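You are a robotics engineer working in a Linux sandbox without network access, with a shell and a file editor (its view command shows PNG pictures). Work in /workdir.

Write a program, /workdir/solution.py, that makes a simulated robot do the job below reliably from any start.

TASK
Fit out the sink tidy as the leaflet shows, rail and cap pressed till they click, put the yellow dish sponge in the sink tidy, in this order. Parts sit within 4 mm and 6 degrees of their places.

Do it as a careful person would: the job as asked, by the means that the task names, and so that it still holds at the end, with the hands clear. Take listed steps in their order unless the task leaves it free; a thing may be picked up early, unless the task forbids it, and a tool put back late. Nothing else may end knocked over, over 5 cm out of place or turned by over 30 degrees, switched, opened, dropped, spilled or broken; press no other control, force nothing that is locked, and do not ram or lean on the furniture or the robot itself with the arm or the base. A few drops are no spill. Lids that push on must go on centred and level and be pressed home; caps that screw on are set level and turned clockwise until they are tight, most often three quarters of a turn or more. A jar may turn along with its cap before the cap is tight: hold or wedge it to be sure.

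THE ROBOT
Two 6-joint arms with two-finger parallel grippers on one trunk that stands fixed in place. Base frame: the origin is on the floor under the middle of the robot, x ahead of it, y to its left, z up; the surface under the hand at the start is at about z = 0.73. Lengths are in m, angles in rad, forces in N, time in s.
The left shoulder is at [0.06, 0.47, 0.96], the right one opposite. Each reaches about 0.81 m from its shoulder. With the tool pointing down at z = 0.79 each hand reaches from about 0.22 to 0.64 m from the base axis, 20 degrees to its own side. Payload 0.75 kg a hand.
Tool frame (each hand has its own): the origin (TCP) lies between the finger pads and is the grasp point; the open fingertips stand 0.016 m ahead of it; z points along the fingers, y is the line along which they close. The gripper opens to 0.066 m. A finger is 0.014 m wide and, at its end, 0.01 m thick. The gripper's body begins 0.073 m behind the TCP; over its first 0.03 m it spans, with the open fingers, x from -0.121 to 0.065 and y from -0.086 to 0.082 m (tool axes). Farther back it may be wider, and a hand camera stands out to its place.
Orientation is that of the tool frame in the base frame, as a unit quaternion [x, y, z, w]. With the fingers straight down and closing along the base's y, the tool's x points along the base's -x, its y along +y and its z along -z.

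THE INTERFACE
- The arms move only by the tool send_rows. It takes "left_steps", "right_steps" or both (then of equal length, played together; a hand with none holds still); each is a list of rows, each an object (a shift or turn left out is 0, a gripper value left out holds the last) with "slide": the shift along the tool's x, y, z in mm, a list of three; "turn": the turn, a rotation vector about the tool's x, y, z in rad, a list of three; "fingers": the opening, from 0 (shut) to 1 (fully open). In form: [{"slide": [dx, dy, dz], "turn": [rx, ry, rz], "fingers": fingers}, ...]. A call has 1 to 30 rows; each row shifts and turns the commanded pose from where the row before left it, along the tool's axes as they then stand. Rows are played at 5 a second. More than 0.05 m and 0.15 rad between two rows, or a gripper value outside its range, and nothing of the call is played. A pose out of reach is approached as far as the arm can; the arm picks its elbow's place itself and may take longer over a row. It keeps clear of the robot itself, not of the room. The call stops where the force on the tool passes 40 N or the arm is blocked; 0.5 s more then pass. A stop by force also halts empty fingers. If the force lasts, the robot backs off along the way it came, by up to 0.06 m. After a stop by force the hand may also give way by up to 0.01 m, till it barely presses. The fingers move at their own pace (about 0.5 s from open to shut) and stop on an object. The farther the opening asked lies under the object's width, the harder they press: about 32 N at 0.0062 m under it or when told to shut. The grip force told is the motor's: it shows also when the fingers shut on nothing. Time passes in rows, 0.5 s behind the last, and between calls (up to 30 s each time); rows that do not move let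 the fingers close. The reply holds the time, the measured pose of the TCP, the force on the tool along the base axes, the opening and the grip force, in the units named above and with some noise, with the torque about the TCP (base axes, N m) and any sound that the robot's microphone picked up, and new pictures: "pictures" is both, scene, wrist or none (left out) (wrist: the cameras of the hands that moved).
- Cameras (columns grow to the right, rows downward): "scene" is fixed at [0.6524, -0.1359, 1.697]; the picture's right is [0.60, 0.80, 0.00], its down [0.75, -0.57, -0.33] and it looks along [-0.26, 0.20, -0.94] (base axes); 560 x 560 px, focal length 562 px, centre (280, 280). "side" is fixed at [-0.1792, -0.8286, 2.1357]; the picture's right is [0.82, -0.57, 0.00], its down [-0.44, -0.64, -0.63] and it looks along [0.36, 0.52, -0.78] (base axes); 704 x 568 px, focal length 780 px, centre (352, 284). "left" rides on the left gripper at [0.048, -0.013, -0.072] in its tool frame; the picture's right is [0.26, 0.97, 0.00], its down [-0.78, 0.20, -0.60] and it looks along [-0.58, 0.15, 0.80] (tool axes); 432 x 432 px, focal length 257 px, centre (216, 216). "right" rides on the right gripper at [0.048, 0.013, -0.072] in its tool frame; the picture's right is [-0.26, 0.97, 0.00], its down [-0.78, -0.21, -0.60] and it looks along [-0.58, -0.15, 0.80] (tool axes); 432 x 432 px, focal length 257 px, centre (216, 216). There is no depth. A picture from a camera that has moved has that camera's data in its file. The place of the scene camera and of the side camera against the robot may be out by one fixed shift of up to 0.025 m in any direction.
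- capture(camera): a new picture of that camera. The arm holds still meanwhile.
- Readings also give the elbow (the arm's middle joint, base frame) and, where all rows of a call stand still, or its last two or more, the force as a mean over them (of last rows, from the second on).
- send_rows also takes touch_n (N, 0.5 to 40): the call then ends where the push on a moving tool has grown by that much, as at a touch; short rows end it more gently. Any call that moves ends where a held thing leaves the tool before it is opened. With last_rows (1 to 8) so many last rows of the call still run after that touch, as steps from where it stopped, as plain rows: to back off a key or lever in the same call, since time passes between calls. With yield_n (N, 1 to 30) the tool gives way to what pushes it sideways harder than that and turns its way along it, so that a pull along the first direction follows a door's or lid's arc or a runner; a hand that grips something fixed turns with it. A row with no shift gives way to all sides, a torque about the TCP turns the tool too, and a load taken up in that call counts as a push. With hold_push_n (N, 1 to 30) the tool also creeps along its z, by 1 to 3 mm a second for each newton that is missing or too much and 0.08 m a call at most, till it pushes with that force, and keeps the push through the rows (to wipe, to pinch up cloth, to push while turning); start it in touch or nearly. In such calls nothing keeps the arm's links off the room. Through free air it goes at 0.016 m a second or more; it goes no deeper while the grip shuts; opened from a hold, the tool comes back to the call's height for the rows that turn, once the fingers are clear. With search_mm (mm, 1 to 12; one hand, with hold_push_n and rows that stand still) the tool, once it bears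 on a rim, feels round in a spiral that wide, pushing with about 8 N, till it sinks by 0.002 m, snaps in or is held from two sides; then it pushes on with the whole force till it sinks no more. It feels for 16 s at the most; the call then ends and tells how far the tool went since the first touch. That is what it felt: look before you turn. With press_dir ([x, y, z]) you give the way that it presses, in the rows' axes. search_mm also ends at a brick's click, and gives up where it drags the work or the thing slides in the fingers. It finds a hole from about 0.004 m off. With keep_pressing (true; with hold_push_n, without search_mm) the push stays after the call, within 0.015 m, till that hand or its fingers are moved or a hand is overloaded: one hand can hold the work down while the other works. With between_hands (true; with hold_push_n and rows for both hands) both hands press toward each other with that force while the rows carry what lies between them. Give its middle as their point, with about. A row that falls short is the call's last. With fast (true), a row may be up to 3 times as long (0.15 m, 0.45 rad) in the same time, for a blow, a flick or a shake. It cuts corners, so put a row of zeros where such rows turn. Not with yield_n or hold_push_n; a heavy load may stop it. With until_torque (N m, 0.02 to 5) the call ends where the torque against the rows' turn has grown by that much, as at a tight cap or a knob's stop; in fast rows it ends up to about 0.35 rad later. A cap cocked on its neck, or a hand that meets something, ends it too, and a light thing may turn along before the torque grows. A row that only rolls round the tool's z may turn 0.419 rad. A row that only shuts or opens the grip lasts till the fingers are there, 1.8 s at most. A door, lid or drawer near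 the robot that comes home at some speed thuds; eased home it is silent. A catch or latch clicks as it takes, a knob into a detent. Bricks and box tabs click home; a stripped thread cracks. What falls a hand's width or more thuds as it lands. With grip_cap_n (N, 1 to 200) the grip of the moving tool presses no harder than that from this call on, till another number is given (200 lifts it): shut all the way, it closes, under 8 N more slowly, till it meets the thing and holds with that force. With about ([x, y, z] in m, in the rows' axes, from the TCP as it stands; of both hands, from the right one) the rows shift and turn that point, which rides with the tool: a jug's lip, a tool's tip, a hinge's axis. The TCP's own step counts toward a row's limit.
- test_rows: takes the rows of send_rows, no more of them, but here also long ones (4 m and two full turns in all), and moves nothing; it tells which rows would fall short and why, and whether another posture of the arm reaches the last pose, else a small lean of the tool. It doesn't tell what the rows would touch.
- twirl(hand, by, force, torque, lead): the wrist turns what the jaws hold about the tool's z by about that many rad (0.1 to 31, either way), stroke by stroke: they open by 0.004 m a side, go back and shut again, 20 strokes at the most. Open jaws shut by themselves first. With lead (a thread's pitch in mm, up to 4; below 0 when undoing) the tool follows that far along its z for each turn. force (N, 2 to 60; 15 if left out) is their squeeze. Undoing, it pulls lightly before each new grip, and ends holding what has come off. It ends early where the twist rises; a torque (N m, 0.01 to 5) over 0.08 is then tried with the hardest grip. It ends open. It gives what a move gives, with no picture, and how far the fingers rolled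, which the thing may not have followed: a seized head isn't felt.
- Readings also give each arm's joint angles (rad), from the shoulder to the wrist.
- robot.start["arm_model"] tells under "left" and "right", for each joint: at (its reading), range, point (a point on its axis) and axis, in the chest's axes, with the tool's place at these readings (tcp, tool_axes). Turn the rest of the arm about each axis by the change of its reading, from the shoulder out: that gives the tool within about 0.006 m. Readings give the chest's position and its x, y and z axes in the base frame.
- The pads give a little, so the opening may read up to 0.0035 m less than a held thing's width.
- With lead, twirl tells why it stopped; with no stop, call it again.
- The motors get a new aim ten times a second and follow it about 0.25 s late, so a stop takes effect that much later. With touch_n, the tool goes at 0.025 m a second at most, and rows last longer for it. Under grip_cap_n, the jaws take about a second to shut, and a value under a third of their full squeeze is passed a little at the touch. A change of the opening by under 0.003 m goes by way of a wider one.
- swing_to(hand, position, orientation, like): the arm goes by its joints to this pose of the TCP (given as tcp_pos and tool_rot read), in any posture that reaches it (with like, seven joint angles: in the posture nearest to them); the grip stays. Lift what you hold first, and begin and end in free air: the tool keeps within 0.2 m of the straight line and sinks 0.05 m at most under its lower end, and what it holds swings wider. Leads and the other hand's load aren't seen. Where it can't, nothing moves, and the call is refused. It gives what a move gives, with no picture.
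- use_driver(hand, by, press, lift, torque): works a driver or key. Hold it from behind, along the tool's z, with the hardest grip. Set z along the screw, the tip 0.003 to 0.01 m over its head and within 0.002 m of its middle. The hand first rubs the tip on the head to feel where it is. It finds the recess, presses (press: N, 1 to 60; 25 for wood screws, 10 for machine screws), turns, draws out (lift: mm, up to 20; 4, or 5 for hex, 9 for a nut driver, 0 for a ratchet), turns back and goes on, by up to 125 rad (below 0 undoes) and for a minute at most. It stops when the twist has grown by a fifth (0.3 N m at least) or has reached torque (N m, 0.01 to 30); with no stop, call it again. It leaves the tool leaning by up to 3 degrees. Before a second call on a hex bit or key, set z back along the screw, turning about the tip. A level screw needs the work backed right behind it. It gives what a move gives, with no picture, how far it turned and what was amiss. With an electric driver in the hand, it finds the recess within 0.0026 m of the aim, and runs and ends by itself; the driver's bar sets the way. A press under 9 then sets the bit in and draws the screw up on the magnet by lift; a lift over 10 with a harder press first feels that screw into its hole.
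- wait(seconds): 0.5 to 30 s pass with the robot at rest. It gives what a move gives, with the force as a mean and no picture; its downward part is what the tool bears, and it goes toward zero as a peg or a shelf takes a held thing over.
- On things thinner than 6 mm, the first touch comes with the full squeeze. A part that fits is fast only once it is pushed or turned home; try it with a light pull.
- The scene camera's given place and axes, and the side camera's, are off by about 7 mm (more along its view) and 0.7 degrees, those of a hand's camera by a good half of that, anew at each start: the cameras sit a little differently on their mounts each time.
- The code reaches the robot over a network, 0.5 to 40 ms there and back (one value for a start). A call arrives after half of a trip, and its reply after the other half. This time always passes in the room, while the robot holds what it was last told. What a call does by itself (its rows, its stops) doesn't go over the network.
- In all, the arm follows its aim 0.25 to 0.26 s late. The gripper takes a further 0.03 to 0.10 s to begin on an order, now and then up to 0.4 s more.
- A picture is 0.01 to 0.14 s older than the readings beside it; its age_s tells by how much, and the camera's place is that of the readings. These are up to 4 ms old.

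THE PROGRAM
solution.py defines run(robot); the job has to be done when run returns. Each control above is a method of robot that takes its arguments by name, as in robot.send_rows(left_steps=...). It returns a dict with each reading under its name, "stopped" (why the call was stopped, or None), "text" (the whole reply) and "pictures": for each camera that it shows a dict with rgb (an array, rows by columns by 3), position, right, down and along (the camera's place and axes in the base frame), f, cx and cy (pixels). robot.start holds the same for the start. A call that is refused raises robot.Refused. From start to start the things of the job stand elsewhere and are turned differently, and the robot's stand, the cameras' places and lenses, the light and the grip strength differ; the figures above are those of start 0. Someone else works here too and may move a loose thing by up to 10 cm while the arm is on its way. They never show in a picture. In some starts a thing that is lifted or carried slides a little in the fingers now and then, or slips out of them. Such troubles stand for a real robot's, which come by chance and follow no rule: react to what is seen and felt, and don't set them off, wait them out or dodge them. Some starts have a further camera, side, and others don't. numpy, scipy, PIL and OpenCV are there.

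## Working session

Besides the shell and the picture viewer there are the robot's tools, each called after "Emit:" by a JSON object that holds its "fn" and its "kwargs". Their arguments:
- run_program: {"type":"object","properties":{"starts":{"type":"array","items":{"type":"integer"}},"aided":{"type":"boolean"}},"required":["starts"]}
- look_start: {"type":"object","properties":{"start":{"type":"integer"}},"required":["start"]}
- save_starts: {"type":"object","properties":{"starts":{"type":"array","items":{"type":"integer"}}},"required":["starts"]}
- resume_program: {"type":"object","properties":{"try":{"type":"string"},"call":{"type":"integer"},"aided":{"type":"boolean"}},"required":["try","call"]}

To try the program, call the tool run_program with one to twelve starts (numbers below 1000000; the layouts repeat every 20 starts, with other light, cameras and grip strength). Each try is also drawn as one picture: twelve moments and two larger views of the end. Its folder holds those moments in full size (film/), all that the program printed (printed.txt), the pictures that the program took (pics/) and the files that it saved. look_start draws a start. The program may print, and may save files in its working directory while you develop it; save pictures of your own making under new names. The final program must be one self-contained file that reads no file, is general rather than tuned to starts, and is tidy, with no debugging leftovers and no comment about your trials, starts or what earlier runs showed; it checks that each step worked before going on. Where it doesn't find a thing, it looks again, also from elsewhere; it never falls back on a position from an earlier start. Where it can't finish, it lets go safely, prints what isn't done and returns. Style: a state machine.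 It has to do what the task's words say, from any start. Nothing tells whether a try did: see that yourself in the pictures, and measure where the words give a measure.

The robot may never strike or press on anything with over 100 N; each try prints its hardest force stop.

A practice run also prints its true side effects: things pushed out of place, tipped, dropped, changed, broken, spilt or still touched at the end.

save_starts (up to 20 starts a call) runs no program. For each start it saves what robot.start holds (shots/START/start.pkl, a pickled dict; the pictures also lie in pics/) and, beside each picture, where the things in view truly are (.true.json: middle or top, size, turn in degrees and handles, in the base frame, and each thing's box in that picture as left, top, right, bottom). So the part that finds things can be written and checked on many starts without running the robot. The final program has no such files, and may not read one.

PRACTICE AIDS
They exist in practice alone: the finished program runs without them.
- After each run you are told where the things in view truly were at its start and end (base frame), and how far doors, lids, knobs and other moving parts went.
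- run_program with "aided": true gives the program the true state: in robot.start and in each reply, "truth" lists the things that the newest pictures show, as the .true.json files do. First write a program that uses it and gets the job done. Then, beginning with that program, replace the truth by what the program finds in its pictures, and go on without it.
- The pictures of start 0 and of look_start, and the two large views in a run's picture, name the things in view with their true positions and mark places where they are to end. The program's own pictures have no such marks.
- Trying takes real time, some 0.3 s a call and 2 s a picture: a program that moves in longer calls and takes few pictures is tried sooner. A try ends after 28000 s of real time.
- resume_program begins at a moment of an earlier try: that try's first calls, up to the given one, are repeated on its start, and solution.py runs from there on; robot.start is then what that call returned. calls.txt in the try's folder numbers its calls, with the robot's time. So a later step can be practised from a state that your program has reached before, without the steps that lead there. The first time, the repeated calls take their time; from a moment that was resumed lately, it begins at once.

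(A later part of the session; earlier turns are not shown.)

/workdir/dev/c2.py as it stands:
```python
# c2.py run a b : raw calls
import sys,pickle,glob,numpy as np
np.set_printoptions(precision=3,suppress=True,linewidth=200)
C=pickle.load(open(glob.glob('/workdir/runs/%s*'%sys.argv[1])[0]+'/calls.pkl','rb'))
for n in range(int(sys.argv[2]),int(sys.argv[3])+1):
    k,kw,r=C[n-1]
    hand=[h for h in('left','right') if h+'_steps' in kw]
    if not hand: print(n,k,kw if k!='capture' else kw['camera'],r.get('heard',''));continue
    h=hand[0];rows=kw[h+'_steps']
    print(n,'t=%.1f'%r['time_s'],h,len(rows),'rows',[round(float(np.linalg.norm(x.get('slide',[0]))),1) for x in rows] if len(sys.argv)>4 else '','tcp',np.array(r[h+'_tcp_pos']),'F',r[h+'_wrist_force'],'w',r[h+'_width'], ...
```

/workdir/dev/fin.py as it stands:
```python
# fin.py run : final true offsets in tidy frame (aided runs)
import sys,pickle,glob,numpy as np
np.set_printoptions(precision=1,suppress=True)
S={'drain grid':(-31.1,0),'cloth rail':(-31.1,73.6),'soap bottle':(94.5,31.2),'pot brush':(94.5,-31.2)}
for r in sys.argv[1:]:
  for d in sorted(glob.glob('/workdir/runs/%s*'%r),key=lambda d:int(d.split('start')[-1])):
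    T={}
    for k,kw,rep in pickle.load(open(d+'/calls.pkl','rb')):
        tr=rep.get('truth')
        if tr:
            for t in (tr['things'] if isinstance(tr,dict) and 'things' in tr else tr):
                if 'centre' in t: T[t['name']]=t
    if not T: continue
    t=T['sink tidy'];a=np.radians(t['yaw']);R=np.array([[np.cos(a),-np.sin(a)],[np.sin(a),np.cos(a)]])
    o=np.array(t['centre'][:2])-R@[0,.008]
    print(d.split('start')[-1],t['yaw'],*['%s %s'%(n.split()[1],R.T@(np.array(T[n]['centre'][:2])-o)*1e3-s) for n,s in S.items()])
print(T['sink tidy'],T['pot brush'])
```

```bash
cd /workdir && cat src/f_belief.py src/g_find.py
```

```text
# ---------------------------------------------------------------- what is believed about the world

def spread(shift_mm, turn_deg):
    return np.r_[np.broadcast_to(shift_mm, 3) * MM, np.broadcast_to(turn_deg, 3) * DEG]


def lever(p):
    """How a nudge of a frame moves a frame fixed to it at the offset p."""
    A = np.eye(6)
    A[:3, 3:] = np.cross(p, np.eye(3))
    return A


def both(R):
    return np.kron(np.eye(2), R)


class Belief:
    """One Kalman filter over the arms' flaws, the cameras' mounts and the poses of all things.

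    Every frame hangs on a parent: the table (None), a hand, or another thing.
    """

    def __init__(self, start):
        self.parent, self.local, self.slot, self.P = {}, {}, {}, np.zeros((0, 0))
        self.joints, self.width, self.offsets, self.mount = {}, {}, {}, {}
        self.things, self.whites, self.heard = [], {}, ""
        self.take(start)
        for hand in HANDS:
            self.offsets[hand] = np.zeros(6)
            self.reserve(hand + " joints", np.full(6, 0.035))
            self.hang(hand + " base", None, on_table(0.4, 0), spread(3, 0.3))
            self.hang(hand, None, np.eye(4), spread(2, 0.3))
            self.mount[hand] = inv(read_pose(start, hand)) @ View(hand, start["pictures"][hand]).given
            self.hang(hand + " camera", hand, self.mount[hand], spread(2.5, 0.3))
            usual = backward(hand, tool_pose((0.42, SHOULDER[hand][1] / 3, 0.82)))
            J = self.tool(hand, usual)[1][:3]
            self.refine(lambda: [(J, np.zeros(3), np.full(3, 0.007 ** -2))], 1)
        self.hang("stand", None, np.eye(4), spread(1, 0.1))
        self.hang("scene camera", None, View("scene", start["pictures"]["scene"]).given, spread(16, 0.6))

    def save(self):
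        return deepcopy(vars(self))

    def restore(self, state):
        vars(self).update(deepcopy(state))

    def take(self, reply):
        """Notes sounds and the arms' readings; each move leaves the tool a little less certain."""
        self.listen(reply)
        for hand in HANDS:
            q = backward(hand, read_pose(reply, hand))
            if hand in self.slot:
                self.loosen(hand, spread(0.35, 0.09) * np.sqrt(min(1, abs(q - self.joints[hand]).max() / 0.1)))
            self.joints[hand], self.width[hand] = q, reply[hand + "_width"]

    def listen(self, reply):
        self.heard += str(reply.get("heard") or "")
        return reply

    def view(self, name, picture):
        view = View(name, picture)
        self.whites.setdefault(name, []).append(view.white)
        view.white = np.median(self.whites[name], axis=0)
        view.T = self.pose(name + " camera")
        return view

    def reserve(self, name, sigma):
        if name not in self.slot:
            self.slot[name] = slice(len(self.P), len(self.P) + 6)
            self.P = np.pad(self.P, (0, 6))
        self.P[self.slot[name]] = self.P[:, self.slot[name]] = 0
        self.loosen(name, sigma)

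    def loosen(self, name, sigma):
        self.P[self.slot[name], self.slot[name]] += np.diag(np.square(sigma))

    def hang(self, name, parent, local, sigma):
        self.parent[name], self.local[name] = parent, local.copy()
        self.reserve(name, sigma)
        if name in SHAPES and name not in self.things:
            self.things.append(name)

    def forget(self, name):
        if name in self.things:
            self.things.remove(name)

    def rides_on(self, name, others):
        """Whether a thing is one of the others, or is borne by one of them."""
        return name is not None and (name in others or self.rides_on(self.parent[name], others))

    def trackable(self):
        return [name for name in self.things if name not in ("stand", "bowl", "leaflet")]

    def footing(self, hand):
        """How the arm as a whole stands off its given place."""
        return self.local[hand + " base"] @ shift(-0.4, 0, -TABLE_Z)

    def tool(self, hand, q):
        """The true tool pose at read joint angles, and its Jacobian."""
        base, frame = self.local[hand + " base"], self.footing(hand)
        _, _, T, arm = links(hand, q + self.offsets[hand])
        T, J = frame @ T, np.zeros((6, len(self.P)))
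        J[:, self.slot[hand + " joints"]] = both(frame[:3, :3]) @ arm
        J[:, self.slot[hand + " base"]] = lever(T[:3, 3] - base[:3, 3])
        J[:, self.slot[hand]] = both(T[:3, :3])
        return T @ self.local[hand], J

    def joints_for(self, hand, T):
        """The readings at which the tool truly has this pose."""
        return backward(hand, inv(self.footing(hand)) @ T @ inv(self.local[hand])) - self.offsets[hand]

    def locate(self, name):
        """A frame's pose in the base frame, and how it changes with the filter's state."""
        if name is None:
            return np.eye(4), np.zeros((6, len(self.P)))
        if name in HANDS:
            return self.tool(name, self.joints[name])
        frame, J = self.locate(self.parent[name])
        T = frame @ self.local[name]
        J = lever(T[:3, 3] - frame[:3, 3]) @ J
        J[:, self.slot[name]] += both(frame[:3, :3])
        return T, J

    def pose(self, name):
        return self.locate(name)[0]

    def doubt(self, name, other=None, point=(0, 0, 0)):
        """The largest standard deviation of a point of one frame against another frame."""
        (T, J), (frame, K) = self.locate(name), self.locate(other)
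        p = apply(T, point)
        D = (lever(p - T[:3, 3]) @ J - lever(p - frame[:3, 3]) @ K)[:3]
        return np.sqrt(np.linalg.eigvalsh(D @ self.P @ D.T)[-1])

    def robot_parts(self, hand, q=None, width=None):
        """The parts of an arm as key: (shape, pose), as it stands or at other readings."""
        q, half = (self.joints[hand], self.width[hand] / 2) if q is None else (q, width / 2)
        upper, fore, T, _ = links(hand, q + self.offsets[hand])
        T = self.footing(hand) @ T @ self.local[hand]
        parts = {"finger+": T @ shift(0, half, 0), "finger-": T @ shift(0, -half, 0), "gripper": T, "lens": T,
                 "forearm": fore, "upper arm": upper}
        return {(hand, part): (SHAPES[part], T) for part, T in parts.items()}

    def scene(self, view):
        """Everything that a camera may see, as name: (shape, pose)."""
        scene = {name: (SHAPES[name], self.pose(name)) for name in self.things}
        for hand in HANDS:
            scene.update({key: part for key, part in self.robot_parts(hand).items()
                          if hand != view.name or "finger" in key[1]})
        return scene

    def refine(self, measure, rounds):
        """An iterated update; measure() lists (Jacobian, residual, weight) at the present estimate, or nothing when done."""
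        prior, moved = inv(self.P), np.zeros(len(self.P))
        H = prior
        for _ in range(rounds):
            terms = list(measure())
            if not terms:
                break
            H = prior + sum(J.T @ (weight[:, None] * J) for J, _, weight in terms)
            step = np.linalg.solve(H, sum(J.T @ (weight * residual) for J, residual, weight in terms) - prior @ moved)
            moved += step
            self.local = {name: nudge(T, step[self.slot[name]]) for name, T in self.local.items()}
            self.offsets = {hand: q + step[self.slot[hand + " joints"]] for hand, q in self.offsets.items()}
        self.P = inv(H)
        self.P = (self.P + self.P.T) / 2

    def pixel_jacobian(self, view, frame, points, normals):
        """How points riding on a frame move along the normals in a picture."""
        (T, J), (camera, K) = self.locate(frame), self.locate(view.name + " camera")
        flat = (view.project(points) - view.centre) / view.f
        g = np.c_[normals, -(flat * normals).sum(1)] * (view.f / view.depth(points))[:, None] @ camera[:3, :3].T
        return np.c_[g, np.cross(points - T[:3, 3], g)] @ J - np.c_[g, np.cross(points - camera[:3, 3], g)] @ K

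    def pin(self, view, name, seen):
        """Draws the estimate towards the rough pose at which a search saw a thing in a view."""
        shape = SHAPES[name]
        local = np.repeat(shape.middle + 0.5 * shape.radius * np.array([[1, 0, 0], [-1, 0, 0], [0, 1, 0], [0, -1, 0]]), 2, 0)
        targets, normals = view.project(apply(seen, local)), np.tile(np.eye(2), (4, 1))

        def measure():
            view.T = self.pose(view.name + " camera")
            points = apply(self.pose(name), local)
            offsets = ((targets - view.project(points)) * normals).sum(1)
            return [(self.pixel_jacobian(view, name, points, normals), offsets, np.full(8, 2.5 ** -2))]
        self.refine(measure, 3)
        view.T = self.pose(view.name + " camera")

    def fit(self, views, names):
        """Fits the named things' outlines; tells for each the points in sight and, by the closest views, the share that match."""
        reach, outlines, calm = {}, {}, []

        def measure():
            if sum(calm) == 2:
                return
            for view in views:
                view.T = self.pose(view.name + " camera")
                scene = self.scene(view)
                for key in names:
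                    T, last = scene[key][1], outlines.pop((view, key), None)
                    outline = Outline(view, list(scene.values()), list(scene).index(key))
                    if len(outline.pixel) < 6:
                        continue
                    J = self.pixel_jacobian(view, key if key in SHAPES else key[0], apply(T, outline.local), outline.normal)
                    if last is None:
                        r = min(2 + 3 * np.sqrt(((J @ self.P) * J).sum(1).max()), 24)
                    else:
                        moved = norm(view.project(apply(T, last.local)) - last.pixel, axis=1).max()
                        r = np.clip(2 + 3 * moved, 0.55 * reach[view, key], reach[view, key])
                    r = reach[view, key] = max(r, FINE_REACH)
                    outlines[view, key] = outline.match(view, r)
                    weight = outline.quality / (1 + (outline.offset / max(0.6, r / 3)) ** 2)
                    weight *= np.where(outline.plain & ~np.isin(outline.inner, (CHROME, RIM)), 1, 0.3)
                    weight *= (outline.inner != SLOT) | (r < 5)
                    yield J, outline.offset, weight / max(0.35, r / 7) ** 2 / (1 + weight.sum() / 25)
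            calm.append(all(reach[key] == FINE_REACH for key in outlines))
        self.refine(measure, 10)
        for view in views:
            view.T = self.pose(view.name + " camera")
            view.outlines = {key: outline for (seen_in, key), outline in outlines.items() if seen_in is view}
        agreed = {key: [view.outlines[key].agreed() for view in views if key in view.outlines] for key in names}
        return {key: (sum(map(len, marks)), sum(len(m) * m.sum() for m in marks) / sum(len(m) ** 2 for m in marks))
                for key, marks in agreed.items() if sum(map(len, marks))}


FINE_REACH = 2.5


# ---------------------------------------------------------------- searching a picture for a thing

WORK_AREA = ((0.14, 0.82), (-0.62, 0.62))
TELLTALE = {"tidy": BLUE, "grid": BLACK, "rail": BLACK, "block": WOOD, "bottle": ORANGE, "cap": BLACK, "brush": WOOD,
            "sponge": YELLOW, "bowl": RIM, "leaflet": INK}
HUES = {ORANGE: (0, 0.71), WOOD: (0.62, 0.96), YELLOW: (0.94, 2)}
ROUND = ("bottle", "cap", "brush", "bowl")
UPRIGHT = np.eye(4)
TOPPLED = {"grid": [rx(17 * DEG), rx(-17 * DEG), ry(11 * DEG), ry(-11 * DEG)], "rail": [rx(88 * DEG), rx(107 * DEG), rx(70 * DEG)],
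           "bottle": [ry(90 * DEG)], "cap": [ry(90 * DEG), ry(135 * DEG)], "brush": [ry(95 * DEG)],
           "sponge": [rx(25 * DEG), rx(-25 * DEG), ry(18 * DEG), ry(-18 * DEG)]}
ENOUGH = 12


def resting(name, R):
    """The pose of a thing that is turned by R and set down with its middle over the origin."""
    points = SHAPES[name].points @ R.T
    return pose(R, np.r_[-(points.min(0) + points.max(0))[:2] / 2, -points[:, 2].min()])


def rests_of(name):
    """The ways in which a thing may lie after a fall."""
    return [UPRIGHT] * (name != "rail") + [resting(name, R) for R in TOPPLED.get(name, ())]


class Stencil:
    """Points within and just around a thing's telltale colour, as it rests in a given way."""

    def __init__(self, name, rest):
        shape, cell = SHAPES[name], 1.5 * MM
        points = apply(rest, shape.points)
        self.margin = {"tidy": 7, "block": 5, "sponge": 5, "bowl": 4, "leaflet": 7}.get(name, 3) * MM
        low, high = points.min(0) - 3 * self.margin, points.max(0) + 3 * self.margin
        x, y = np.mgrid[low[0]:high[0]:cell, low[1]:high[1]:cell]
        rays = np.c_[x.ravel(), y.ravel(), np.full(x.size, -5.0)]
        depth, solid = shape.cast(apply(inv(rest), 5 * UP), rays @ rest[:3, :3])
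        mask = (np.isfinite(depth) & (shape.material[solid] == TELLTALE[name])).reshape(x.shape)
        z = np.where(np.isfinite(depth), 5 - 5 * depth, 0).reshape(x.shape)
        inward = distance_transform_edt(mask) * cell
        outward, nearest = distance_transform_edt(~mask, return_indices=True)
        edge = min(self.margin, 0.7 * inward.max())
        within = evenly(np.argwhere((inward >= edge) & (inward <= 2 * edge + cell)))
        beside = evenly(np.argwhere(abs(outward * cell - 1.4 * self.margin) < cell / 2))
        within, beside = tuple(within.T), tuple(beside.T)
        closest = tuple(nearest[:, beside[0], beside[1]])
        self.within = np.c_[x[within], y[within], z[within]]
        self.top = np.c_[x[beside], y[beside], z[beside] if name == "leaflet" else maximum_filter(z * mask, 9)[closest]]
        self.normal = np.c_[x[beside] - x[closest], y[beside] - y[closest]]
        coloured = points[shape.edges[shape.material[shape.owner] == TELLTALE[name]].ravel()]
        self.foot = self.top[:, 2] if name == "leaflet" else np.full(len(self.top), coloured[:, 2].min())


def evenly(items, count=48):
    return items[np.random.default_rng(0).permutation(len(items))[np.arange(count) % len(items)]]


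def cue(view, scene, name):
    """How much each pixel speaks for the named thing, leaving out what other things explain."""
    material, colour = TELLTALE[name], view.rgb / view.white.astype("f4")
    if material == RIM:
        grey = cv2.GaussianBlur(colour[..., 1], (0, 0), 0.8)
        fits = ramp(np.hypot(*np.gradient(grey)), 0.01, 0.06)
    elif material == BLUE:
        fits = ramp(coldness(colour), 0.03, 0.06)
    else:
        fits = looks_like(colour)[..., material]
    if material in HUES:
        green = (colour[..., 1] + 0.02) / (colour[..., 0] + 0.02)
        fits *= ramp(np.minimum(green - HUES[material][0], HUES[material][1] - green), -0.04, 0.04)
    fits = np.ascontiguousarray(fits, "f4")
    for key, (shape, T) in scene.items():
        if key != name:
            for k in np.flatnonzero(np.isin(shape.material, (material, FINGER, MASK, INK))):
                points = apply(T, shape.points[np.unique(shape.edges[shape.owner == k])])
                if view.depth(points).min() > 0.005:
                    cv2.fillConvexPoly(fits, cv2.convexHull(view.project(points).round().astype("i4")), 0.3)
    return np.pad(fits, 1, constant_values=0.3)


def at_pixels(fits, pixels):
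    pixels = np.clip(pixels.round().astype(int) + 1, 0, np.array(fits.shape[::-1]) - 1)
    return fits[pixels[..., 1], pixels[..., 0]]


def search(view, fits, name, rest, area, count=3):
    """The best few (score, pose) of a thing resting in a given way within an area of the table."""
    stencil = Stencil(name, rest)

    def lookup(points):
        return at_pixels(fits, view.project(points))
    anchor = stencil.within[0]
    (low, high), step = np.transpose(area), 0.8 * stencil.margin
    (x0, y0), (x1, y1) = low - norm(anchor[:2]), high + norm(anchor[:2])
    spots = np.mgrid[x0:x1:step, y0:y1:step].reshape(2, -1).T
    spots = np.c_[spots, np.full(len(spots), TABLE_Z + anchor[2])]
    upright = tilt_of(rest) < 0.1
    turns = np.arange(0, np.pi if upright else 2 * np.pi, stencil.margin / SHAPES[name].radius)
    turns = [0.0] if upright and name in ROUND else np.arange(-0.3, 0.3, 0.04) if name == "leaflet" else turns
    spots = spots if name in ("bowl", "leaflet") else spots[lookup(spots) > 0.5]
    found = []
    for yaw in turns:
        R = rz(yaw)
        origins = spots - R @ anchor
        origins = origins[np.all((origins[:, :2] > low) & (origins[:, :2] < high), axis=1)]
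        score = np.zeros(len(origins))
        for k in range(0, 48, 8):
            part = slice(k, k + 8)
            beside = origins[:, None] + stencil.top[part] @ R.T
            facing = (view.T[:2, 3] - origins[:, :2]) @ (stencil.normal[part] @ R[:2, :2].T).T > 0
            beside[..., 2] = np.where(facing, TABLE_Z + stencil.foot[part], beside[..., 2])
            score += (lookup(origins[:, None] + stencil.within[part] @ R.T) - lookup(beside)).sum(1)
            keep = score > 0.2 * (k + 4)
            origins, score = origins[keep], score[keep]
        found += [(score[i] / 48, pose(R, origins[i]) @ rest) for i in np.argsort(-score)[:20]]
    best = []
    for score, T in sorted(found, key=lambda f: -f[0]):
        if len(best) < count and all(norm(T[:3, 3] - other[:3, 3]) > 0.025 for _, other in best):
            best.append((score, T))
    return best


def around(T, reach):
    return [(max(x - reach, low), min(x + reach, high)) for x, (low, high) in zip(T[:2, 3], WORK_AREA)]


def align(belief, view):
    """Turns a hand camera that is unsure of its aim until the things in sight fall on their colours."""
    view.T = belief.pose(view.name + " camera")
    scene, outlines, rows = belief.scene(view), {}, []
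    for name in belief.trackable():
        outline = Outline(view, list(scene.values()), list(scene).index(name))
        outline.keep(outline.plain & (outline.inner == TELLTALE[name]))
        if len(outline.pixel) >= 6 and belief.parent[name] != view.name:
            points = apply(scene[name][1], outline.local).repeat(2, 0)
            rows.append(belief.pixel_jacobian(view, name, points, np.tile(np.eye(2), (len(outline.pixel), 1))))
            outlines[name] = outline
    if not rows:
        return
    J = np.vstack(rows)
    ways, sizes, _ = np.linalg.svd(J @ np.linalg.cholesky(belief.P), full_matrices=False)
    ways, sigma = (ways * sizes).T[:6], sizes[0] / np.sqrt(len(J) / 2)
    if sigma < 2.5:
        return
    cues = {name: cue(view, scene, name) for name in outlines}
    best, random = np.zeros((1, 6)), np.random.default_rng(0)
    for scale in (1.3, 0.8, 0.5, 0.3, 0.18, 0.1):
        trials = np.vstack([best, random.choice(best, 500) + scale * random.normal(size=(500, 6))])
        moves, score, blur = (trials @ ways).reshape(len(trials), -1, 2), 0, max(1.0, 0.3 * scale * sigma)
        for name, outline in outlines.items():
            fits, count = cv2.GaussianBlur(cues[name], (0, 0), blur), len(outline.pixel)
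            for side in (-1, 1):
                spots = outline.pixel + moves[:, :count] + side * 1.5 * blur * outline.normal
                score -= side * at_pixels(fits, spots).sum(1) / np.sqrt(count)
            moves = moves[:, count:]
        best = trials[np.argsort(0.02 * np.square(trials).sum(1) - score)[:8]]
    belief.refine(lambda: [(J, best[0] @ ways, np.full(len(J), 1.3 / len(J)))], 1)
    view.T = belief.pose(view.name + " camera")


def discover(belief, views, name, area=WORK_AREA, rests=(UPRIGHT,), holders=()):
    """Searches views for a thing, loose or in holders given as (thing, pose on it); tells whether it was found."""
    guesses = [(0.9, base, local, None) for base, local in holders if base in belief.things]
    for view in views:
        view.T = belief.pose(view.name + " camera")
        fits = cue(view, belief.scene(view), name)
        guesses += [(score, None, T, view) for rest in rests for score, T in search(view, fits, name, rest, area)]
    if name == "tidy":
        guesses += [(score, None, T @ pose(rz(np.pi)), view) for score, _, T, view in guesses]
    fallen = len(rests) > 1
    sigma = spread((60, 60, 8), (6, 6, 15)) if fallen else spread((60, 60, 3), (3, 3, 15)) if name == "sponge" else \
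        spread((60, 60, 0.3), (0.15, 0.15, 15))
    before, best, merit = belief.save(), None, 0
    for score, base, T, view in sorted(guesses, key=lambda guess: -guess[0])[:14 if fallen else 5]:
        if score < (0.2 if name == "bowl" else 0.4) or score + 2 < merit:
            break
        belief.hang(name, base, T, spread((1, 1, 0.5), (1.5, 0.5, 0.5)) if base else sigma)
        if view:
            belief.pin(view, name, T)
        count, share = (99, 1) if name in ("bowl", "leaflet") else belief.fit(views, [name]).get(name, (0, 0))
        note("  guess", name, base, view and view.name, score, T[:3, 3], tilt_of(T) / DEG, count, share) if fallen else 0  # dev
        if count >= 8 and share > 0.6 and score + 2 * share > merit:
            best, merit = belief.save(), score + 2 * share
        belief.restore(before)
    belief.restore(best or before)
    return best is not None


def overall(support):
    return sum(count * share for count, share in support.values()) / max(1, sum(count for count, _ in support.values()))


def refind(belief, views, name):
    """Tries the old place of a thing, then its close surroundings, then a search; tells whether one of them fits."""
    before, T = belief.save(), belief.pose(name)
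    wider = spread((5, 1, 5), (4, 8, 4)) if belief.parent[name] in HANDS else spread((5, 5, 0), (0, 0, 4))
    best, merit = None, 0.45
    for margin, sigma in ((0, np.zeros(6)), (0.12, wider)):
        belief.loosen(name, sigma)
        count, share = belief.fit(views, [name]).get(name, (0, 0))
        note("  refind", name, margin, count, share)  # dev
        if count >= ENOUGH and share - margin > merit:
            best, merit = belief.save(), share - margin
        belief.restore(before)
    if merit < 0.55 and belief.parent[name] is None and views[0].name == "scene":
        if tilt_of(T) < 0.2 and discover(belief, views, name, around(T, 0.13)):
            note("  moved", name, gap(T, belief.pose(name)) / spread(1, 1))  # dev
            return True
    belief.restore(best or before)
    return best is not None


def doubtful(support):
    return [name for name, (count, share) in support.items() if count >= ENOUGH and share < 0.62]


def track(belief, views):
    """Brings the belief up to date with new pictures; tells for each thing in sight whether it was found."""
    start, names = belief.save(), belief.trackable()
    far, close = ([view for view in views if (view.name in HANDS) == near] for near in (False, True))

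    def attempt(sigma):
        belief.restore(start)
        for view in close:
            belief.loosen(view.name, sigma)
            align(belief, view)
        return belief.save(), belief.fit(views, names)
    aligned, support = attempt(np.zeros(6))
    note("  support", *["%s %d/%d" % (n, c, 100 * s) for n, (c, s) in support.items()])  # dev
    if doubtful(support) and far and close:
        belief.restore(start)
        return {**track(belief, far), **track(belief, close)}
    if doubtful(support) and close:
        looser = attempt(spread(5, 1.2))
        note("  loose hands", overall(support), overall(looser[1]))  # dev
        if overall(looser[1]) > overall(support) + 0.15:
            aligned, support = looser
    found = {name: True for name, (count, _) in support.items() if count >= ENOUGH}
    if doubtful(support):
        belief.restore(aligned)
        belief.fit(views, [name for name in names if name not in doubtful(support)])
        found.update({name: refind(belief, views, name) for name in doubtful(support)})
    return found
```

```bash
cd /workdir && cp -r src src_ctx7a && python3 dev/sum.py 022; ./py dev/fin.py 022
```

```text
10 | gri/l 0.7 | rai/r 0.8 | bot/r 1.1 | cap/r RETREAT@223 RETREAT@245 0.2 | bru/r 1.2 | spo/l 19.3 END 773s 1394s
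14 | gri/l 0.3 | rai/r 0.7 det | bot/r 3.0 | bot/l 1.9 | cap/r 0.3 det | bru/r 1.3 | bru/l 1.2 | spo/l 28.7 END 884s 1590s
17 | gri/l 1.4 | rai/r 1.9 | bot/r 1.7 | cap/r F8 0.4 det | bru/r SLIP@263 SEEK@265 det RETREAT@294 GIVE_UP@315 END 587s 1173s
19 | gri/l 1.3 | rai/r 1.1 | bot/r 0.9 | cap/r 0.5 det | bru/r 2.3 | bru/l RETREAT@296 RETREAT@310 RETREAT@324 RETREAT@338 RETREAT@352 RETREAT@366 RETREAT@380 RETREAT@394 RETREAT@408 RETREAT@422 RETREAT@436 RETREAT@450 RETREAT@464 RETREAT@478 RETREAT@492 RETREAT@506 GIVE_UP@512 END 994s 1582s
22 | gri/l 1.4 | rai/r 1.5 | bot/r 2.4 | cap/r 1.0 | bot/r | bru/r 3.2 | spo/l 1.4 | bru/r END 745s 1447s
25 | gri/l MOVED@48 grid RETREAT@48 1.1 | rai/r WITHDRAW@156 1.0 | bot/r 1.0 | cap/r 0.5 | bru/r 2.1 | spo/l 3.2 END 723s 1308s
29 | gri/r 1.6 | rai/r 1.2 | bot/r 2.5 | cap/r 1.0 | bru/r 1.1 | spo/l 29.0 END 643s 1185s
30 | gri/l 0.7 | rai/r 1.1 | bot/r 2.5 | cap/r 0.8 | bru/r 1.6 | spo/l 19.6 | bot/r END 675s 1276s
31 | gri/r 1.5 | rai/r 0.9 | bot/r 1.8 | cap/r F8 0.5 | bru/r 1.7 | spo/l 28.7 END 791s 1559s
32 MOVED@20 grid | gri/r 0.7 | rai/r 0.2 | bot/r 1.3 | cap/r F8 0.9 | bru/r 1.0 | spo/l 17.0 END 670s 1435s
33 | gri/l 1.1 | rai/r 1.4 | bot/r 1.7 | cap/r 0.5 | bru/r 0.5 | spo/l 17.6 END 702s 1446s
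34 | gri/l 1.5 | rai/r WITHDRAW@127 WITHDRAW@158 WITHDRAW@185 WITHDRAW@207 WITHDRAW@232 WITHDRAW@254 WITHDRAW@281 WITHDRAW@306 WITHDRAW@325 WITHDRAW@350 WITHDRAW@373 SLIP@374 SEEK@376 RETREAT@420 RETREAT@443 RETREAT@463 RETREAT@480 RETREAT@497 RETREAT@517 RETREAT@537 RETREAT@554 RETREAT@574 RETREAT@604 RETREAT@624 RETREAT@644 RETREAT@664 GIVE_UP@670 END 1431s 2076s
10 -91.0 grid [0.2 0.5] rail [-0.  -0.1] bottle [ 2.1 -1.5] brush [-0.8 -0.2]
14 86.0 grid [-0.4 -0.2] rail [ 0.5 -0.6] bottle [ 0.2 -0.5] brush [-0.7  1.7]
17 -101.0 grid [1.8 1.3] rail [ 0.1 -0.3] bottle [-0.2  0.2] brush [ 95.3 425.5]
19 104.0 grid [-1.2 -1.5] rail [ 0.  -0.1] bottle [ 0.8 -0.6] brush [-75.7 -88.1]
22 -94.0 grid [-0.3 -1.2] rail [0.4 0.4] bottle [-0.7 -2.6] brush [-3.5 -0.5]
25 -100.0 grid [-0.7 -1.7] rail [0.2 0. ] bottle [-0.8 -1.6] brush [-2.1 -1.4]
29 -90.0 grid [-0.9 -2. ] rail [ 0.1 -0.6] bottle [-0.5 -1.2] brush [0.5 0.2]
30 -91.0 grid [0.2 0.5] rail [ 1.  -0.1] bottle [-1.9 -0.6] brush [-0.8 -1.2]
31 76.0 grid [ 1.3 -0.5] rail [ 0.3 -0.1] bottle [-2.1 -1.2] brush [-1.1 -0.4]
32 -93.0 grid [0.5 0.4] rail [-0.4 -0.2] bottle [ 1.4 -0.1] brush [-1.3  0. ]
33 -89.0 grid [-0.1 -0.5] rail [ 0.2 -0.1] bottle [0.9 0.1] brush [-0.2 -1.5]
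34 86.0 grid [-0.5  0.8] rail [-35.6 -43.2] bottle [-388.9  -70.9] brush [-297.5  103.2]
{'name': 'sink tidy', 'centre': [0.409, -0.003, 0.748], 'size': [0.256, 0.148, 0.036], 'yaw': 86.0, 'tilt': 0, 'foot_top_z': [0.73, 0.766]} {'name': 'pot brush', 'centre': [0.331, -0.201, 0.769], 'size': [0.051, 0.05, 0.078], 'yaw': 92.0, 'tilt': 0, 'foot_top_z': [0.73, 0.808]}
```

```bash
cd /workdir && cat lg; grep -n "STATE\|SLIP\|direct\|detour\|tight\|STOPPED" runs/022_start19/log.txt | tail -70
```

```text
#!/bin/bash
# lg run from to [pattern to drop]
f=$(ls -d /workdir/runs/$1* | head -1)/log.txt
awk -v a=$2 -v b=$3 '$1>=a && $1<=b' $f | grep -Ev "${4:-ZZZ}" | cut -d' ' -f1,3- | cut -c1-170
280:325 598s STATE choose brush left
283:330 606s direct brush 2.54 left
284:330 606s STATE approach brush left
287:335 620s STATE line_up brush left
289:338 626s STATE retreat brush left
290:339 629s STATE choose brush left
293:344 636s direct brush 2.55 left
294:344 636s STATE approach brush left
297:349 650s STATE line_up brush left
299:352 656s STATE retreat brush left
300:353 660s STATE choose brush left
303:358 667s direct brush 2.53 left
304:358 667s STATE approach brush left
307:363 681s STATE line_up brush left
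309:366 686s STATE retreat brush left
310:367 690s STATE choose brush left
313:372 697s direct brush 2.52 left
314:372 697s STATE approach brush left
317:377 711s STATE line_up brush left
319:380 717s STATE retreat brush left
320:381 721s STATE choose brush left
323:386 728s direct brush 2.53 left
324:386 728s STATE approach brush left
327:391 741s STATE line_up brush left
329:394 747s STATE retreat brush left
330:395 751s STATE choose brush left
333:400 758s direct brush 2.51 left
334:400 758s STATE approach brush left
337:405 772s STATE line_up brush left
339:408 777s STATE retreat brush left
340:409 781s STATE choose brush left
343:414 788s direct brush 2.52 left
344:414 788s STATE approach brush left
347:419 801s STATE line_up brush left
349:422 807s STATE retreat brush left
350:423 811s STATE choose brush left
353:428 818s direct brush 2.52 left
354:428 818s STATE approach brush left
357:433 832s STATE line_up brush left
359:436 838s STATE retreat brush left
360:437 841s STATE choose brush left
363:442 848s direct brush 2.52 left
364:442 848s STATE approach brush left
367:447 862s STATE line_up brush left
369:450 867s STATE retreat brush left
370:451 871s STATE choose brush left
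373:456 878s direct brush 2.53 left
374:456 878s STATE approach brush left
377:461 890s STATE line_up brush left
379:464 896s STATE retreat brush left
380:465 900s STATE choose brush left
383:470 906s direct brush 2.54 left
384:470 906s STATE approach brush left
387:475 919s STATE line_up brush left
389:478 925s STATE retreat brush left
390:479 928s STATE choose brush left
393:484 935s direct brush 2.53 left
394:484 935s STATE approach brush left
397:489 948s STATE line_up brush left
399:492 954s STATE retreat brush left
400:493 958s STATE choose brush left
403:498 965s direct brush 2.55 left
404:498 965s STATE approach brush left
407:503 978s STATE line_up brush left
409:506 983s STATE retreat brush left
410:507 987s STATE choose brush left
413:512 994s direct brush 2.53 left
414:512 994s STATE approach brush left
415:512 994s STATE give_up brush left
416:512 994s STATE let_go brush left
```

```bash
cd /workdir && grep -n "STATE\|SLIP\|direct\|detour\|tight\|STOPPED" runs/022_start17/log.txt | tail -50; echo; grep -n "STATE\|SLIP\|direct\|detour\|tight\|STOPPED" runs/022_start34/log.txt | sed -n 15,90p
```

```text
132:163 269s STATE carry bottle right
135:167 276s STATE aim bottle right
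141:175 289s STATE insert bottle right
144:177 296s STATE judge bottle right
148:179 298s STATE release bottle right
149:181 303s STATE check bottle right
153:184 304s STATE choose bottle right
156:189 314s direct cap 0.68 right
157:189 314s STATE approach cap right
160:194 329s STATE line_up cap right
165:203 341s STATE take cap right
170:207 347s STATE lift cap right
173:211 351s STATE carry cap right
181:215 360s STATE aim cap right
190:223 380s STATE insert cap right
193:225 388s STATE press cap right
203:230 394s STATE release cap right
204:232 403s STATE check cap right
213:235 404s STATE choose cap right
218:240 418s direct brush 6.75 right
219:240 418s detour [0.320 -0.180] 3.28 3.81
220:240 418s STATE approach brush right
223:245 442s STATE line_up brush right
232:254 453s STATE take brush right
237:258 460s STATE lift brush right
244:262 464s STATE carry brush right
245:263 470s STOPPED stopped in row 10 (right hand): the held thing left the tool; the commanded pose is now the measured one
247:263 470s STATE recover brush right
248:263 470s SLIP brush [0.599 -0.244 0.876]
249:265 474s STATE seek brush right
257:270 478s STATE calibrate brush right
258:270 478s STATE inspect brush right
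270:275 489s STATE inspect brush right
271:275 489s STATE choose brush right
276:280 499s direct brush inf None
277:280 499s detour [0.320 -0.180] 12.33 12.88
278:280 499s STATE approach brush right
285:285 524s STATE line_up brush right
294:294 536s STATE take brush right
295:294 536s STATE retreat brush right
296:295 541s STATE choose brush right
301:300 550s direct brush inf None
302:300 550s STATE choose brush right
307:305 560s direct brush inf None
308:305 560s STATE choose brush right
313:310 570s direct brush inf None
314:310 570s STATE choose brush right
319:315 580s direct brush inf None
320:315 580s STATE give_up brush right
321:315 580s STATE let_go brush right

55:72 127s STATE release grid left
56:74 132s STATE check grid left
60:77 133s STATE choose grid left
63:82 142s direct rail 0.23 right
64:82 142s STATE approach rail right
67:87 149s STATE line_up rail right
71:93 156s STATE take rail right
79:97 165s STATE lift rail right
82:101 169s STATE carry rail right
94:105 177s STATE call_helper rail right
98:111 193s STATE aim rail right
103:117 204s STATE insert rail right
106:119 214s STATE press rail right
114:127 222s STATE withdraw rail right
115:128 230s STATE call_helper rail right
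119:133 232s STATE aim rail right
127:148 258s STATE insert rail right
130:150 268s STATE press rail right
138:158 276s STATE withdraw rail right
139:159 283s STATE call_helper rail right
143:164 286s STATE aim rail right
150:176 307s STATE insert rail right
153:178 317s STATE press rail right
160:185 324s STATE withdraw rail right
161:186 331s STATE call_helper rail right
165:191 334s STATE aim rail right
170:197 344s STATE insert rail right
173:199 353s STATE press rail right
181:207 362s STATE withdraw rail right
182:208 370s STATE call_helper rail right
186:213 373s STATE aim rail right
193:225 393s STATE insert rail right
196:227 402s STATE press rail right
201:232 406s STATE withdraw rail right
202:233 412s STATE call_helper rail right
206:238 415s STATE aim rail right
212:247 430s STATE insert rail right
215:249 439s STATE press rail right
220:254 443s STATE withdraw rail right
221:255 451s STATE call_helper rail right
225:260 454s STATE aim rail right
232:272 473s STATE insert rail right
235:274 483s STATE press rail right
242:281 490s STATE withdraw rail right
243:282 497s STATE call_helper rail right
247:287 500s STATE aim rail right
254:299 520s STATE insert rail right
257:301 530s STATE press rail right
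262:306 534s STATE withdraw rail right
263:307 541s STATE call_helper rail right
267:312 544s STATE aim rail right
272:318 554s STATE insert rail right
275:320 563s STATE press rail right
280:325 567s STATE withdraw rail right
281:326 574s STATE call_helper rail right
285:331 577s STATE aim rail right
292:343 597s STATE insert rail right
295:345 607s STATE press rail right
300:350 611s STATE withdraw rail right
301:351 619s STATE call_helper rail right
305:356 622s STATE aim rail right
311:365 637s STATE insert rail right
314:367 645s STATE press rail right
320:373 651s STATE withdraw rail right
321:374 656s STOPPED stopped in row 13 (right hand): the held thing left the tool; the commanded pose is now the measured one
323:374 656s STATE recover rail right
324:374 656s SLIP rail [0.339 -0.036 0.754]
325:376 660s STATE seek rail right
343:382 669s STATE calibrate rail right
344:382 669s STATE inspect rail right
362:388 698s STATE inspect rail right
363:388 698s STATE choose rail right
366:393 719s direct rail 16.97 right
367:393 719s STATE approach rail right
375:398 736s STATE choose rail right
378:403 752s direct rail 17.23 right
```

```bash
cd /workdir && ./lg 022_start19 250 312 support; ./py dev/c2.py 022_start19 291 297
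```

```text
250   arrive [2.1 -0.1 1.1] [0.098 -0.739 -0.278]
253   loose hands 0.74 0.71
253   refind brush 0 81 0.62
253   refind brush 0.12 84 0.61
253   look#45 right scene brush [-1.7 1.1 0.1] 0
253 STATE take brush right
256   loose hands 0.64 0.65
256   refind tidy 0 20 0.55
256   refind tidy 0.12 21 0.71
256   refind brush 0 111 0.62
256   refind brush 0.12 112 0.62
256   look#46 right brush [-1.8 1.1 0.0] 0
256 before shut [-0.3 2.4 0.4 -0.5 -0.6 0.2] open 57.40
257 width 36.10
257 STATE lift brush right
261   look#47 right scene brush [-1.5 0.7 -0.3] 0
261 STATE carry brush right
266   look#48 right scene brush [-3.1 0.6 -1.3] 0
266 STATE aim brush right
269   arrive [-3.4 1.9 -3.9] [-0.230 0.056 0.218]
272   arrive [-1.2 -0.6 -2.1] [-0.108 0.180 -0.260]
274   look#49 right brush [-3.0 0.3 -1.3] 0
274 aimed [-1.2 -0.7 11.7 -0.1 0.3 -0.4] doubt 2.69
274 STATE insert brush right
275 sink 1.00 [-1.3 -1.1 1.0 -0.1 0.3 -0.4]
276 sink 2.00 [-1.3 -1.2 0.8 -0.1 0.3 -0.4]
276 STATE judge brush right
278   look#50 right brush [-3.1 0.7 -1.4] 0
278    seen [-1.3 -1.3 0.6 -0.0 0.3 -0.5]
278 STATE release brush right
280 STATE check brush right
283   look#51 right scene brush [-2.5 0.6 -0.9] 0
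283 RESULT brush True [-1.4 -1.6 -0.9 -0.2 -0.2 -1.3]
283 STATE choose brush right
286   look#52 scene brush [-2.5 0.5 -0.9] 0
288 direct brush 2.44 left
288 STATE approach brush left
293   look#53 left scene brush [-2.9 0.8 -0.5] 0
293 STATE line_up brush left
296   arrive [5.3 -3.7 12.4] [-1.1 -1.5 0.3]
296 STATE retreat brush left
297 STATE choose brush left
300   look#54 scene brush [-2.8 0.8 -0.5] 0
302 direct brush 2.49 left
302 STATE approach brush left
307   look#55 left scene brush [-3.1 0.7 -0.5] 0
307 STATE line_up brush left
310   arrive [5.9 -2.6 13.3] [-0.9 -1.6 0.2]
310 STATE retreat brush left
311 STATE choose brush left
291 wait {'seconds': 0.5} 
292 capture left 
293 capture scene 
294 t=529.5 left 2 rows  tcp [0.545 0.012 0.868] F [-10.9, 10.0, 2.4] w 0.057 0.0  
295 t=530.8 left 4 rows  tcp [0.545 0.009 0.855] F [-11.3, 11.1, 1.3] w 0.057 0.1  
296 t=533.1 left 9 rows  tcp [0.548 0.005 0.845] F [-11.3, 10.9, 1.0] w 0.057 0.1  
297 t=536.7 left 15 rows  tcp [0.526 0.027 0.914] F [10.7, -11.0, -2.2] w 0.057 0.0  
```

```bash
cd /workdir && ./lg 022_start34 90 210
```

```text
90   arrive [0.2 0.3 2.5] [0.082 -0.092 -0.028]
93   support tidy 141/95 block 91/94 rail 213/95 sponge 26/100 grid 38/94 brush 16/100
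93   look#16 right scene rail [1.1 -2.5 -0.2] -0
93 STATE take rail right
96   support tidy 14/57 block 55/100 rail 238/98
96   loose hands 0.97 0.97
96   refind tidy 0 12 0.67
96   refind tidy 0.12 13 0.62
96   look#17 right rail [1.0 -2.5 -0.2] -0
96 before shut [0.6 -0.6 -2.5 0.3 -0.1 -0.0] open 34.40
97 width 13.50
97 STATE lift rail right
101   support tidy 131/97 block 135/97 rail 221/98 sponge 26/100 grid 39/97 brush 15/100 cap 13/100
101   look#18 right scene rail [1.4 -2.1 -0.0] 0
101 STATE carry rail right
105   support tidy 230/99 block 135/99 rail 241/37 sponge 35/100 grid 66/94 bottle 44/97 brush 16/100 cap 28/100
105   support tidy 143/97 block 77/98 rail 65/46 sponge 26/100 grid 44/97 bottle 44/97 brush 15/100 cap 28/100
105   refind rail 0 66 0.45
105   refind rail 0.12 66 0.70
105   support tidy 97/84 block 58/100 rail 174/18 sponge 9/88 grid 25/56
105   loose hands 0.53 0.55
105   refind rail 0 173 0.21
105   refind rail 0.12 137 0.99
105   refind grid 0 31 1.00
105   refind grid 0.12 26 1.00
105   look#19 right scene rail [9.6 -2.9 0.3] -0
105 STATE call_helper rail right
105 watch left 1.87
111   support tidy 372/94 block 168/99 rail 263/83 sponge 35/97 grid 115/98 bottle 71/89 brush 25/100 cap 28/100
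111   look#20 right left scene rail [7.8 -2.9 0.2] 0
111 STATE aim rail right
114   arrive [-0.377 0.776 -0.035] [-0.237 0.011 0.363]
117   support tidy 231/91 block 96/100 rail 195/90 sponge 10/100 grid 72/96 bottle 27/74 brush 8/75
117   look#21 right left rail [7.4 -2.8 -0.4] 0
117 aimed [-0.9 0.4 33.0 -0.1 0.2 0.4] doubt 0.42
117 STATE insert rail right
118 sink 20.50 [0.4 1.7 22.2 0.2 -0.0 0.2]
119 sink -1.00 [0.1 2.9 -2.6 0.4 0.0 0.2]
119 STATE press rail right
120 press 4 [-3.4 1.4 -7.2 0.2 0.8 -0.1] [-1.96, -3.12, 4.4] 
121 press 8 [-3.5 1.3 -7.3 0.3 0.9 -0.3] [0.96, 1.81, 9.8] 
122 press 12 [-5.0 2.0 -7.4 0.7 1.6 -0.8] [4.59, 6.23, 12.89] 
123 press 16 [-6.5 2.6 -7.4 1.0 2.0 -1.1] [3.95, 4.25, 16.84] 
127   support tidy 240/92 block 71/100 rail 188/87 grid 71/98 bottle 25/80 brush 7/85
127   look#22 right left rail [8.4 -2.7 0.3] -0
127    seen [-1.3 -0.3 -6.3 -0.6 0.6 0.1]
127 STATE withdraw rail right
128 STATE call_helper rail right
128 watch left 1.87
133   support tidy 380/93 block 174/99 rail 277/85 sponge 37/100 grid 113/97 bottle 69/92 brush 24/80 cap 28/100
133   look#23 right left scene rail [8.4 -2.8 -0.8] -0
133 STATE aim rail right
136   arrive [0.4 1.5 -0.8] [0.045 0.327 -0.309]
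139   arrive [0.7 1.4 -0.0] [0.229 -0.068 0.079]
142   arrive [0.2 1.2 1.0] [0.100 -0.074 -0.119]
145   arrive [0.095 0.427 -0.646] [0.124 0.019 0.231]
148   support tidy 225/89 block 97/100 rail 192/90 sponge 10/100 grid 71/98 bottle 25/80 brush 9/33
148   look#24 right left rail [8.7 -3.3 0.0] -0
148 aimed [-0.3 -0.1 32.5 0.1 0.2 0.1] doubt 0.41
148 STATE insert rail right
149 sink 20.50 [0.3 1.0 20.8 0.2 0.2 0.0]
150 sink -1.00 [1.1 2.4 0.2 0.4 0.1 -0.0]
150 STATE press rail right
151 press 4 [-5.0 -1.4 -7.0 -0.2 1.1 -0.6] [-0.53, -1.25, 2.62] 
152 press 8 [-5.3 -0.6 -7.5 0.2 1.4 -0.9] [2.01, 2.8, 8.37] 
153 press 12 [-5.5 -0.5 -7.9 0.4 1.8 -1.1] [4.22, 5.73, 11.33] 
154 press 16 [-7.8 0.2 -8.0 0.7 2.3 -1.4] [3.44, 2.3, 14.93] 
158   support tidy 250/91 block 73/100 rail 184/86 grid 73/93 bottle 25/76 brush 7/100
158   look#25 right left rail [8.1 -3.1 -0.7] 0
158    seen [-2.7 -4.1 -6.2 -1.0 0.9 -0.5]
158 STATE withdraw rail right
159 STATE call_helper rail right
159 watch left 1.88
164   support tidy 380/94 block 178/99 rail 279/85 sponge 37/100 grid 112/95 bottle 69/92 brush 24/82 cap 28/100
164   look#26 right left scene rail [8.5 -2.9 -0.7] -0
164 STATE aim rail right
167   arrive [0.8 2.1 0.3] [0.357 0.146 -0.151]
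170   arrive [0.7 1.0 0.8] [0.300 0.153 0.171]
173   arrive [0.530 0.418 -0.505] [0.029 -0.014 -0.113]
176   support tidy 226/90 block 99/100 rail 212/86 sponge 9/100 grid 71/96 bottle 25/84 brush 9/66
176   look#27 right left rail [8.6 -3.3 -0.9] -0
176 aimed [0.8 -0.1 32.6 -0.0 0.0 -0.2] doubt 0.41
176 STATE insert rail right
177 sink 20.50 [1.3 0.6 21.9 0.2 0.1 -0.1]
178 sink -1.00 [1.8 1.5 -0.6 0.2 0.0 -0.3]
178 STATE press rail right
179 press 4 [-2.4 0.3 -6.7 -0.1 0.9 -0.6] [1.19, 2.81, 3.94] 
180 press 8 [-4.2 -0.4 -7.6 -0.0 1.2 -0.9] [1.76, 2.72, 8.32] 
181 press 12 [-6.4 0.3 -7.8 0.4 2.0 -1.5] [3.31, 4.17, 11.24] 
185   support tidy 247/89 block 75/100 rail 189/85 grid 74/96 bottle 25/80 brush 7/85
185   look#28 right left rail [8.0 -3.2 -0.7] 0
185    seen [-2.4 -4.2 -6.2 -1.1 0.7 -0.6]
185 STATE withdraw rail right
186 STATE call_helper rail right
186 watch left 1.88
191   support tidy 375/93 block 182/99 rail 302/74 sponge 37/100 grid 109/97 bottle 69/91 brush 25/81 cap 28/100
191   look#29 right left scene rail [7.9 -3.0 -1.0] 1
191 STATE aim rail right
194   arrive [-0.048 0.511 0.396] [-0.053 0.132 -0.030]
197   support tidy 226/89 block 99/100 rail 199/86 sponge 9/100 grid 70/94 bottle 25/80 brush 8/37
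197   look#30 right left rail [8.6 -3.3 -0.7] -0
197 aimed [-0.0 -0.6 33.8 -0.4 0.1 -0.1] doubt 0.40
197 STATE insert rail right
198 sink 20.50 [1.2 0.7 22.1 -0.3 0.1 -0.0]
199 sink -1.00 [0.6 1.4 0.2 0.0 0.2 -0.3]
199 STATE press rail right
200 press 4 [-4.6 -1.8 -7.7 -0.5 1.2 -0.8] [-1.12, -1.76, 2.95] 
201 press 8 [-4.5 -1.4 -7.6 -0.2 1.5 -1.1] [1.91, 2.21, 7.36] 
202 press 12 [-5.3 -1.4 -7.7 -0.1 1.8 -1.4] [1.69, 0.0, 10.74] 
203 press 16 [-7.5 0.0 -7.8 0.4 2.5 -1.9] [4.66, 5.17, 14.85] 
207   support tidy 245/92 block 73/100 rail 202/84 grid 71/96 bottle 25/84 brush 7/100
207   look#31 right left rail [7.9 -2.7 0.0] -0
207    seen [-3.1 -3.7 -6.4 -0.9 1.1 -0.9]
207 STATE withdraw rail right
208 STATE call_helper rail right
208 watch left 1.88
```

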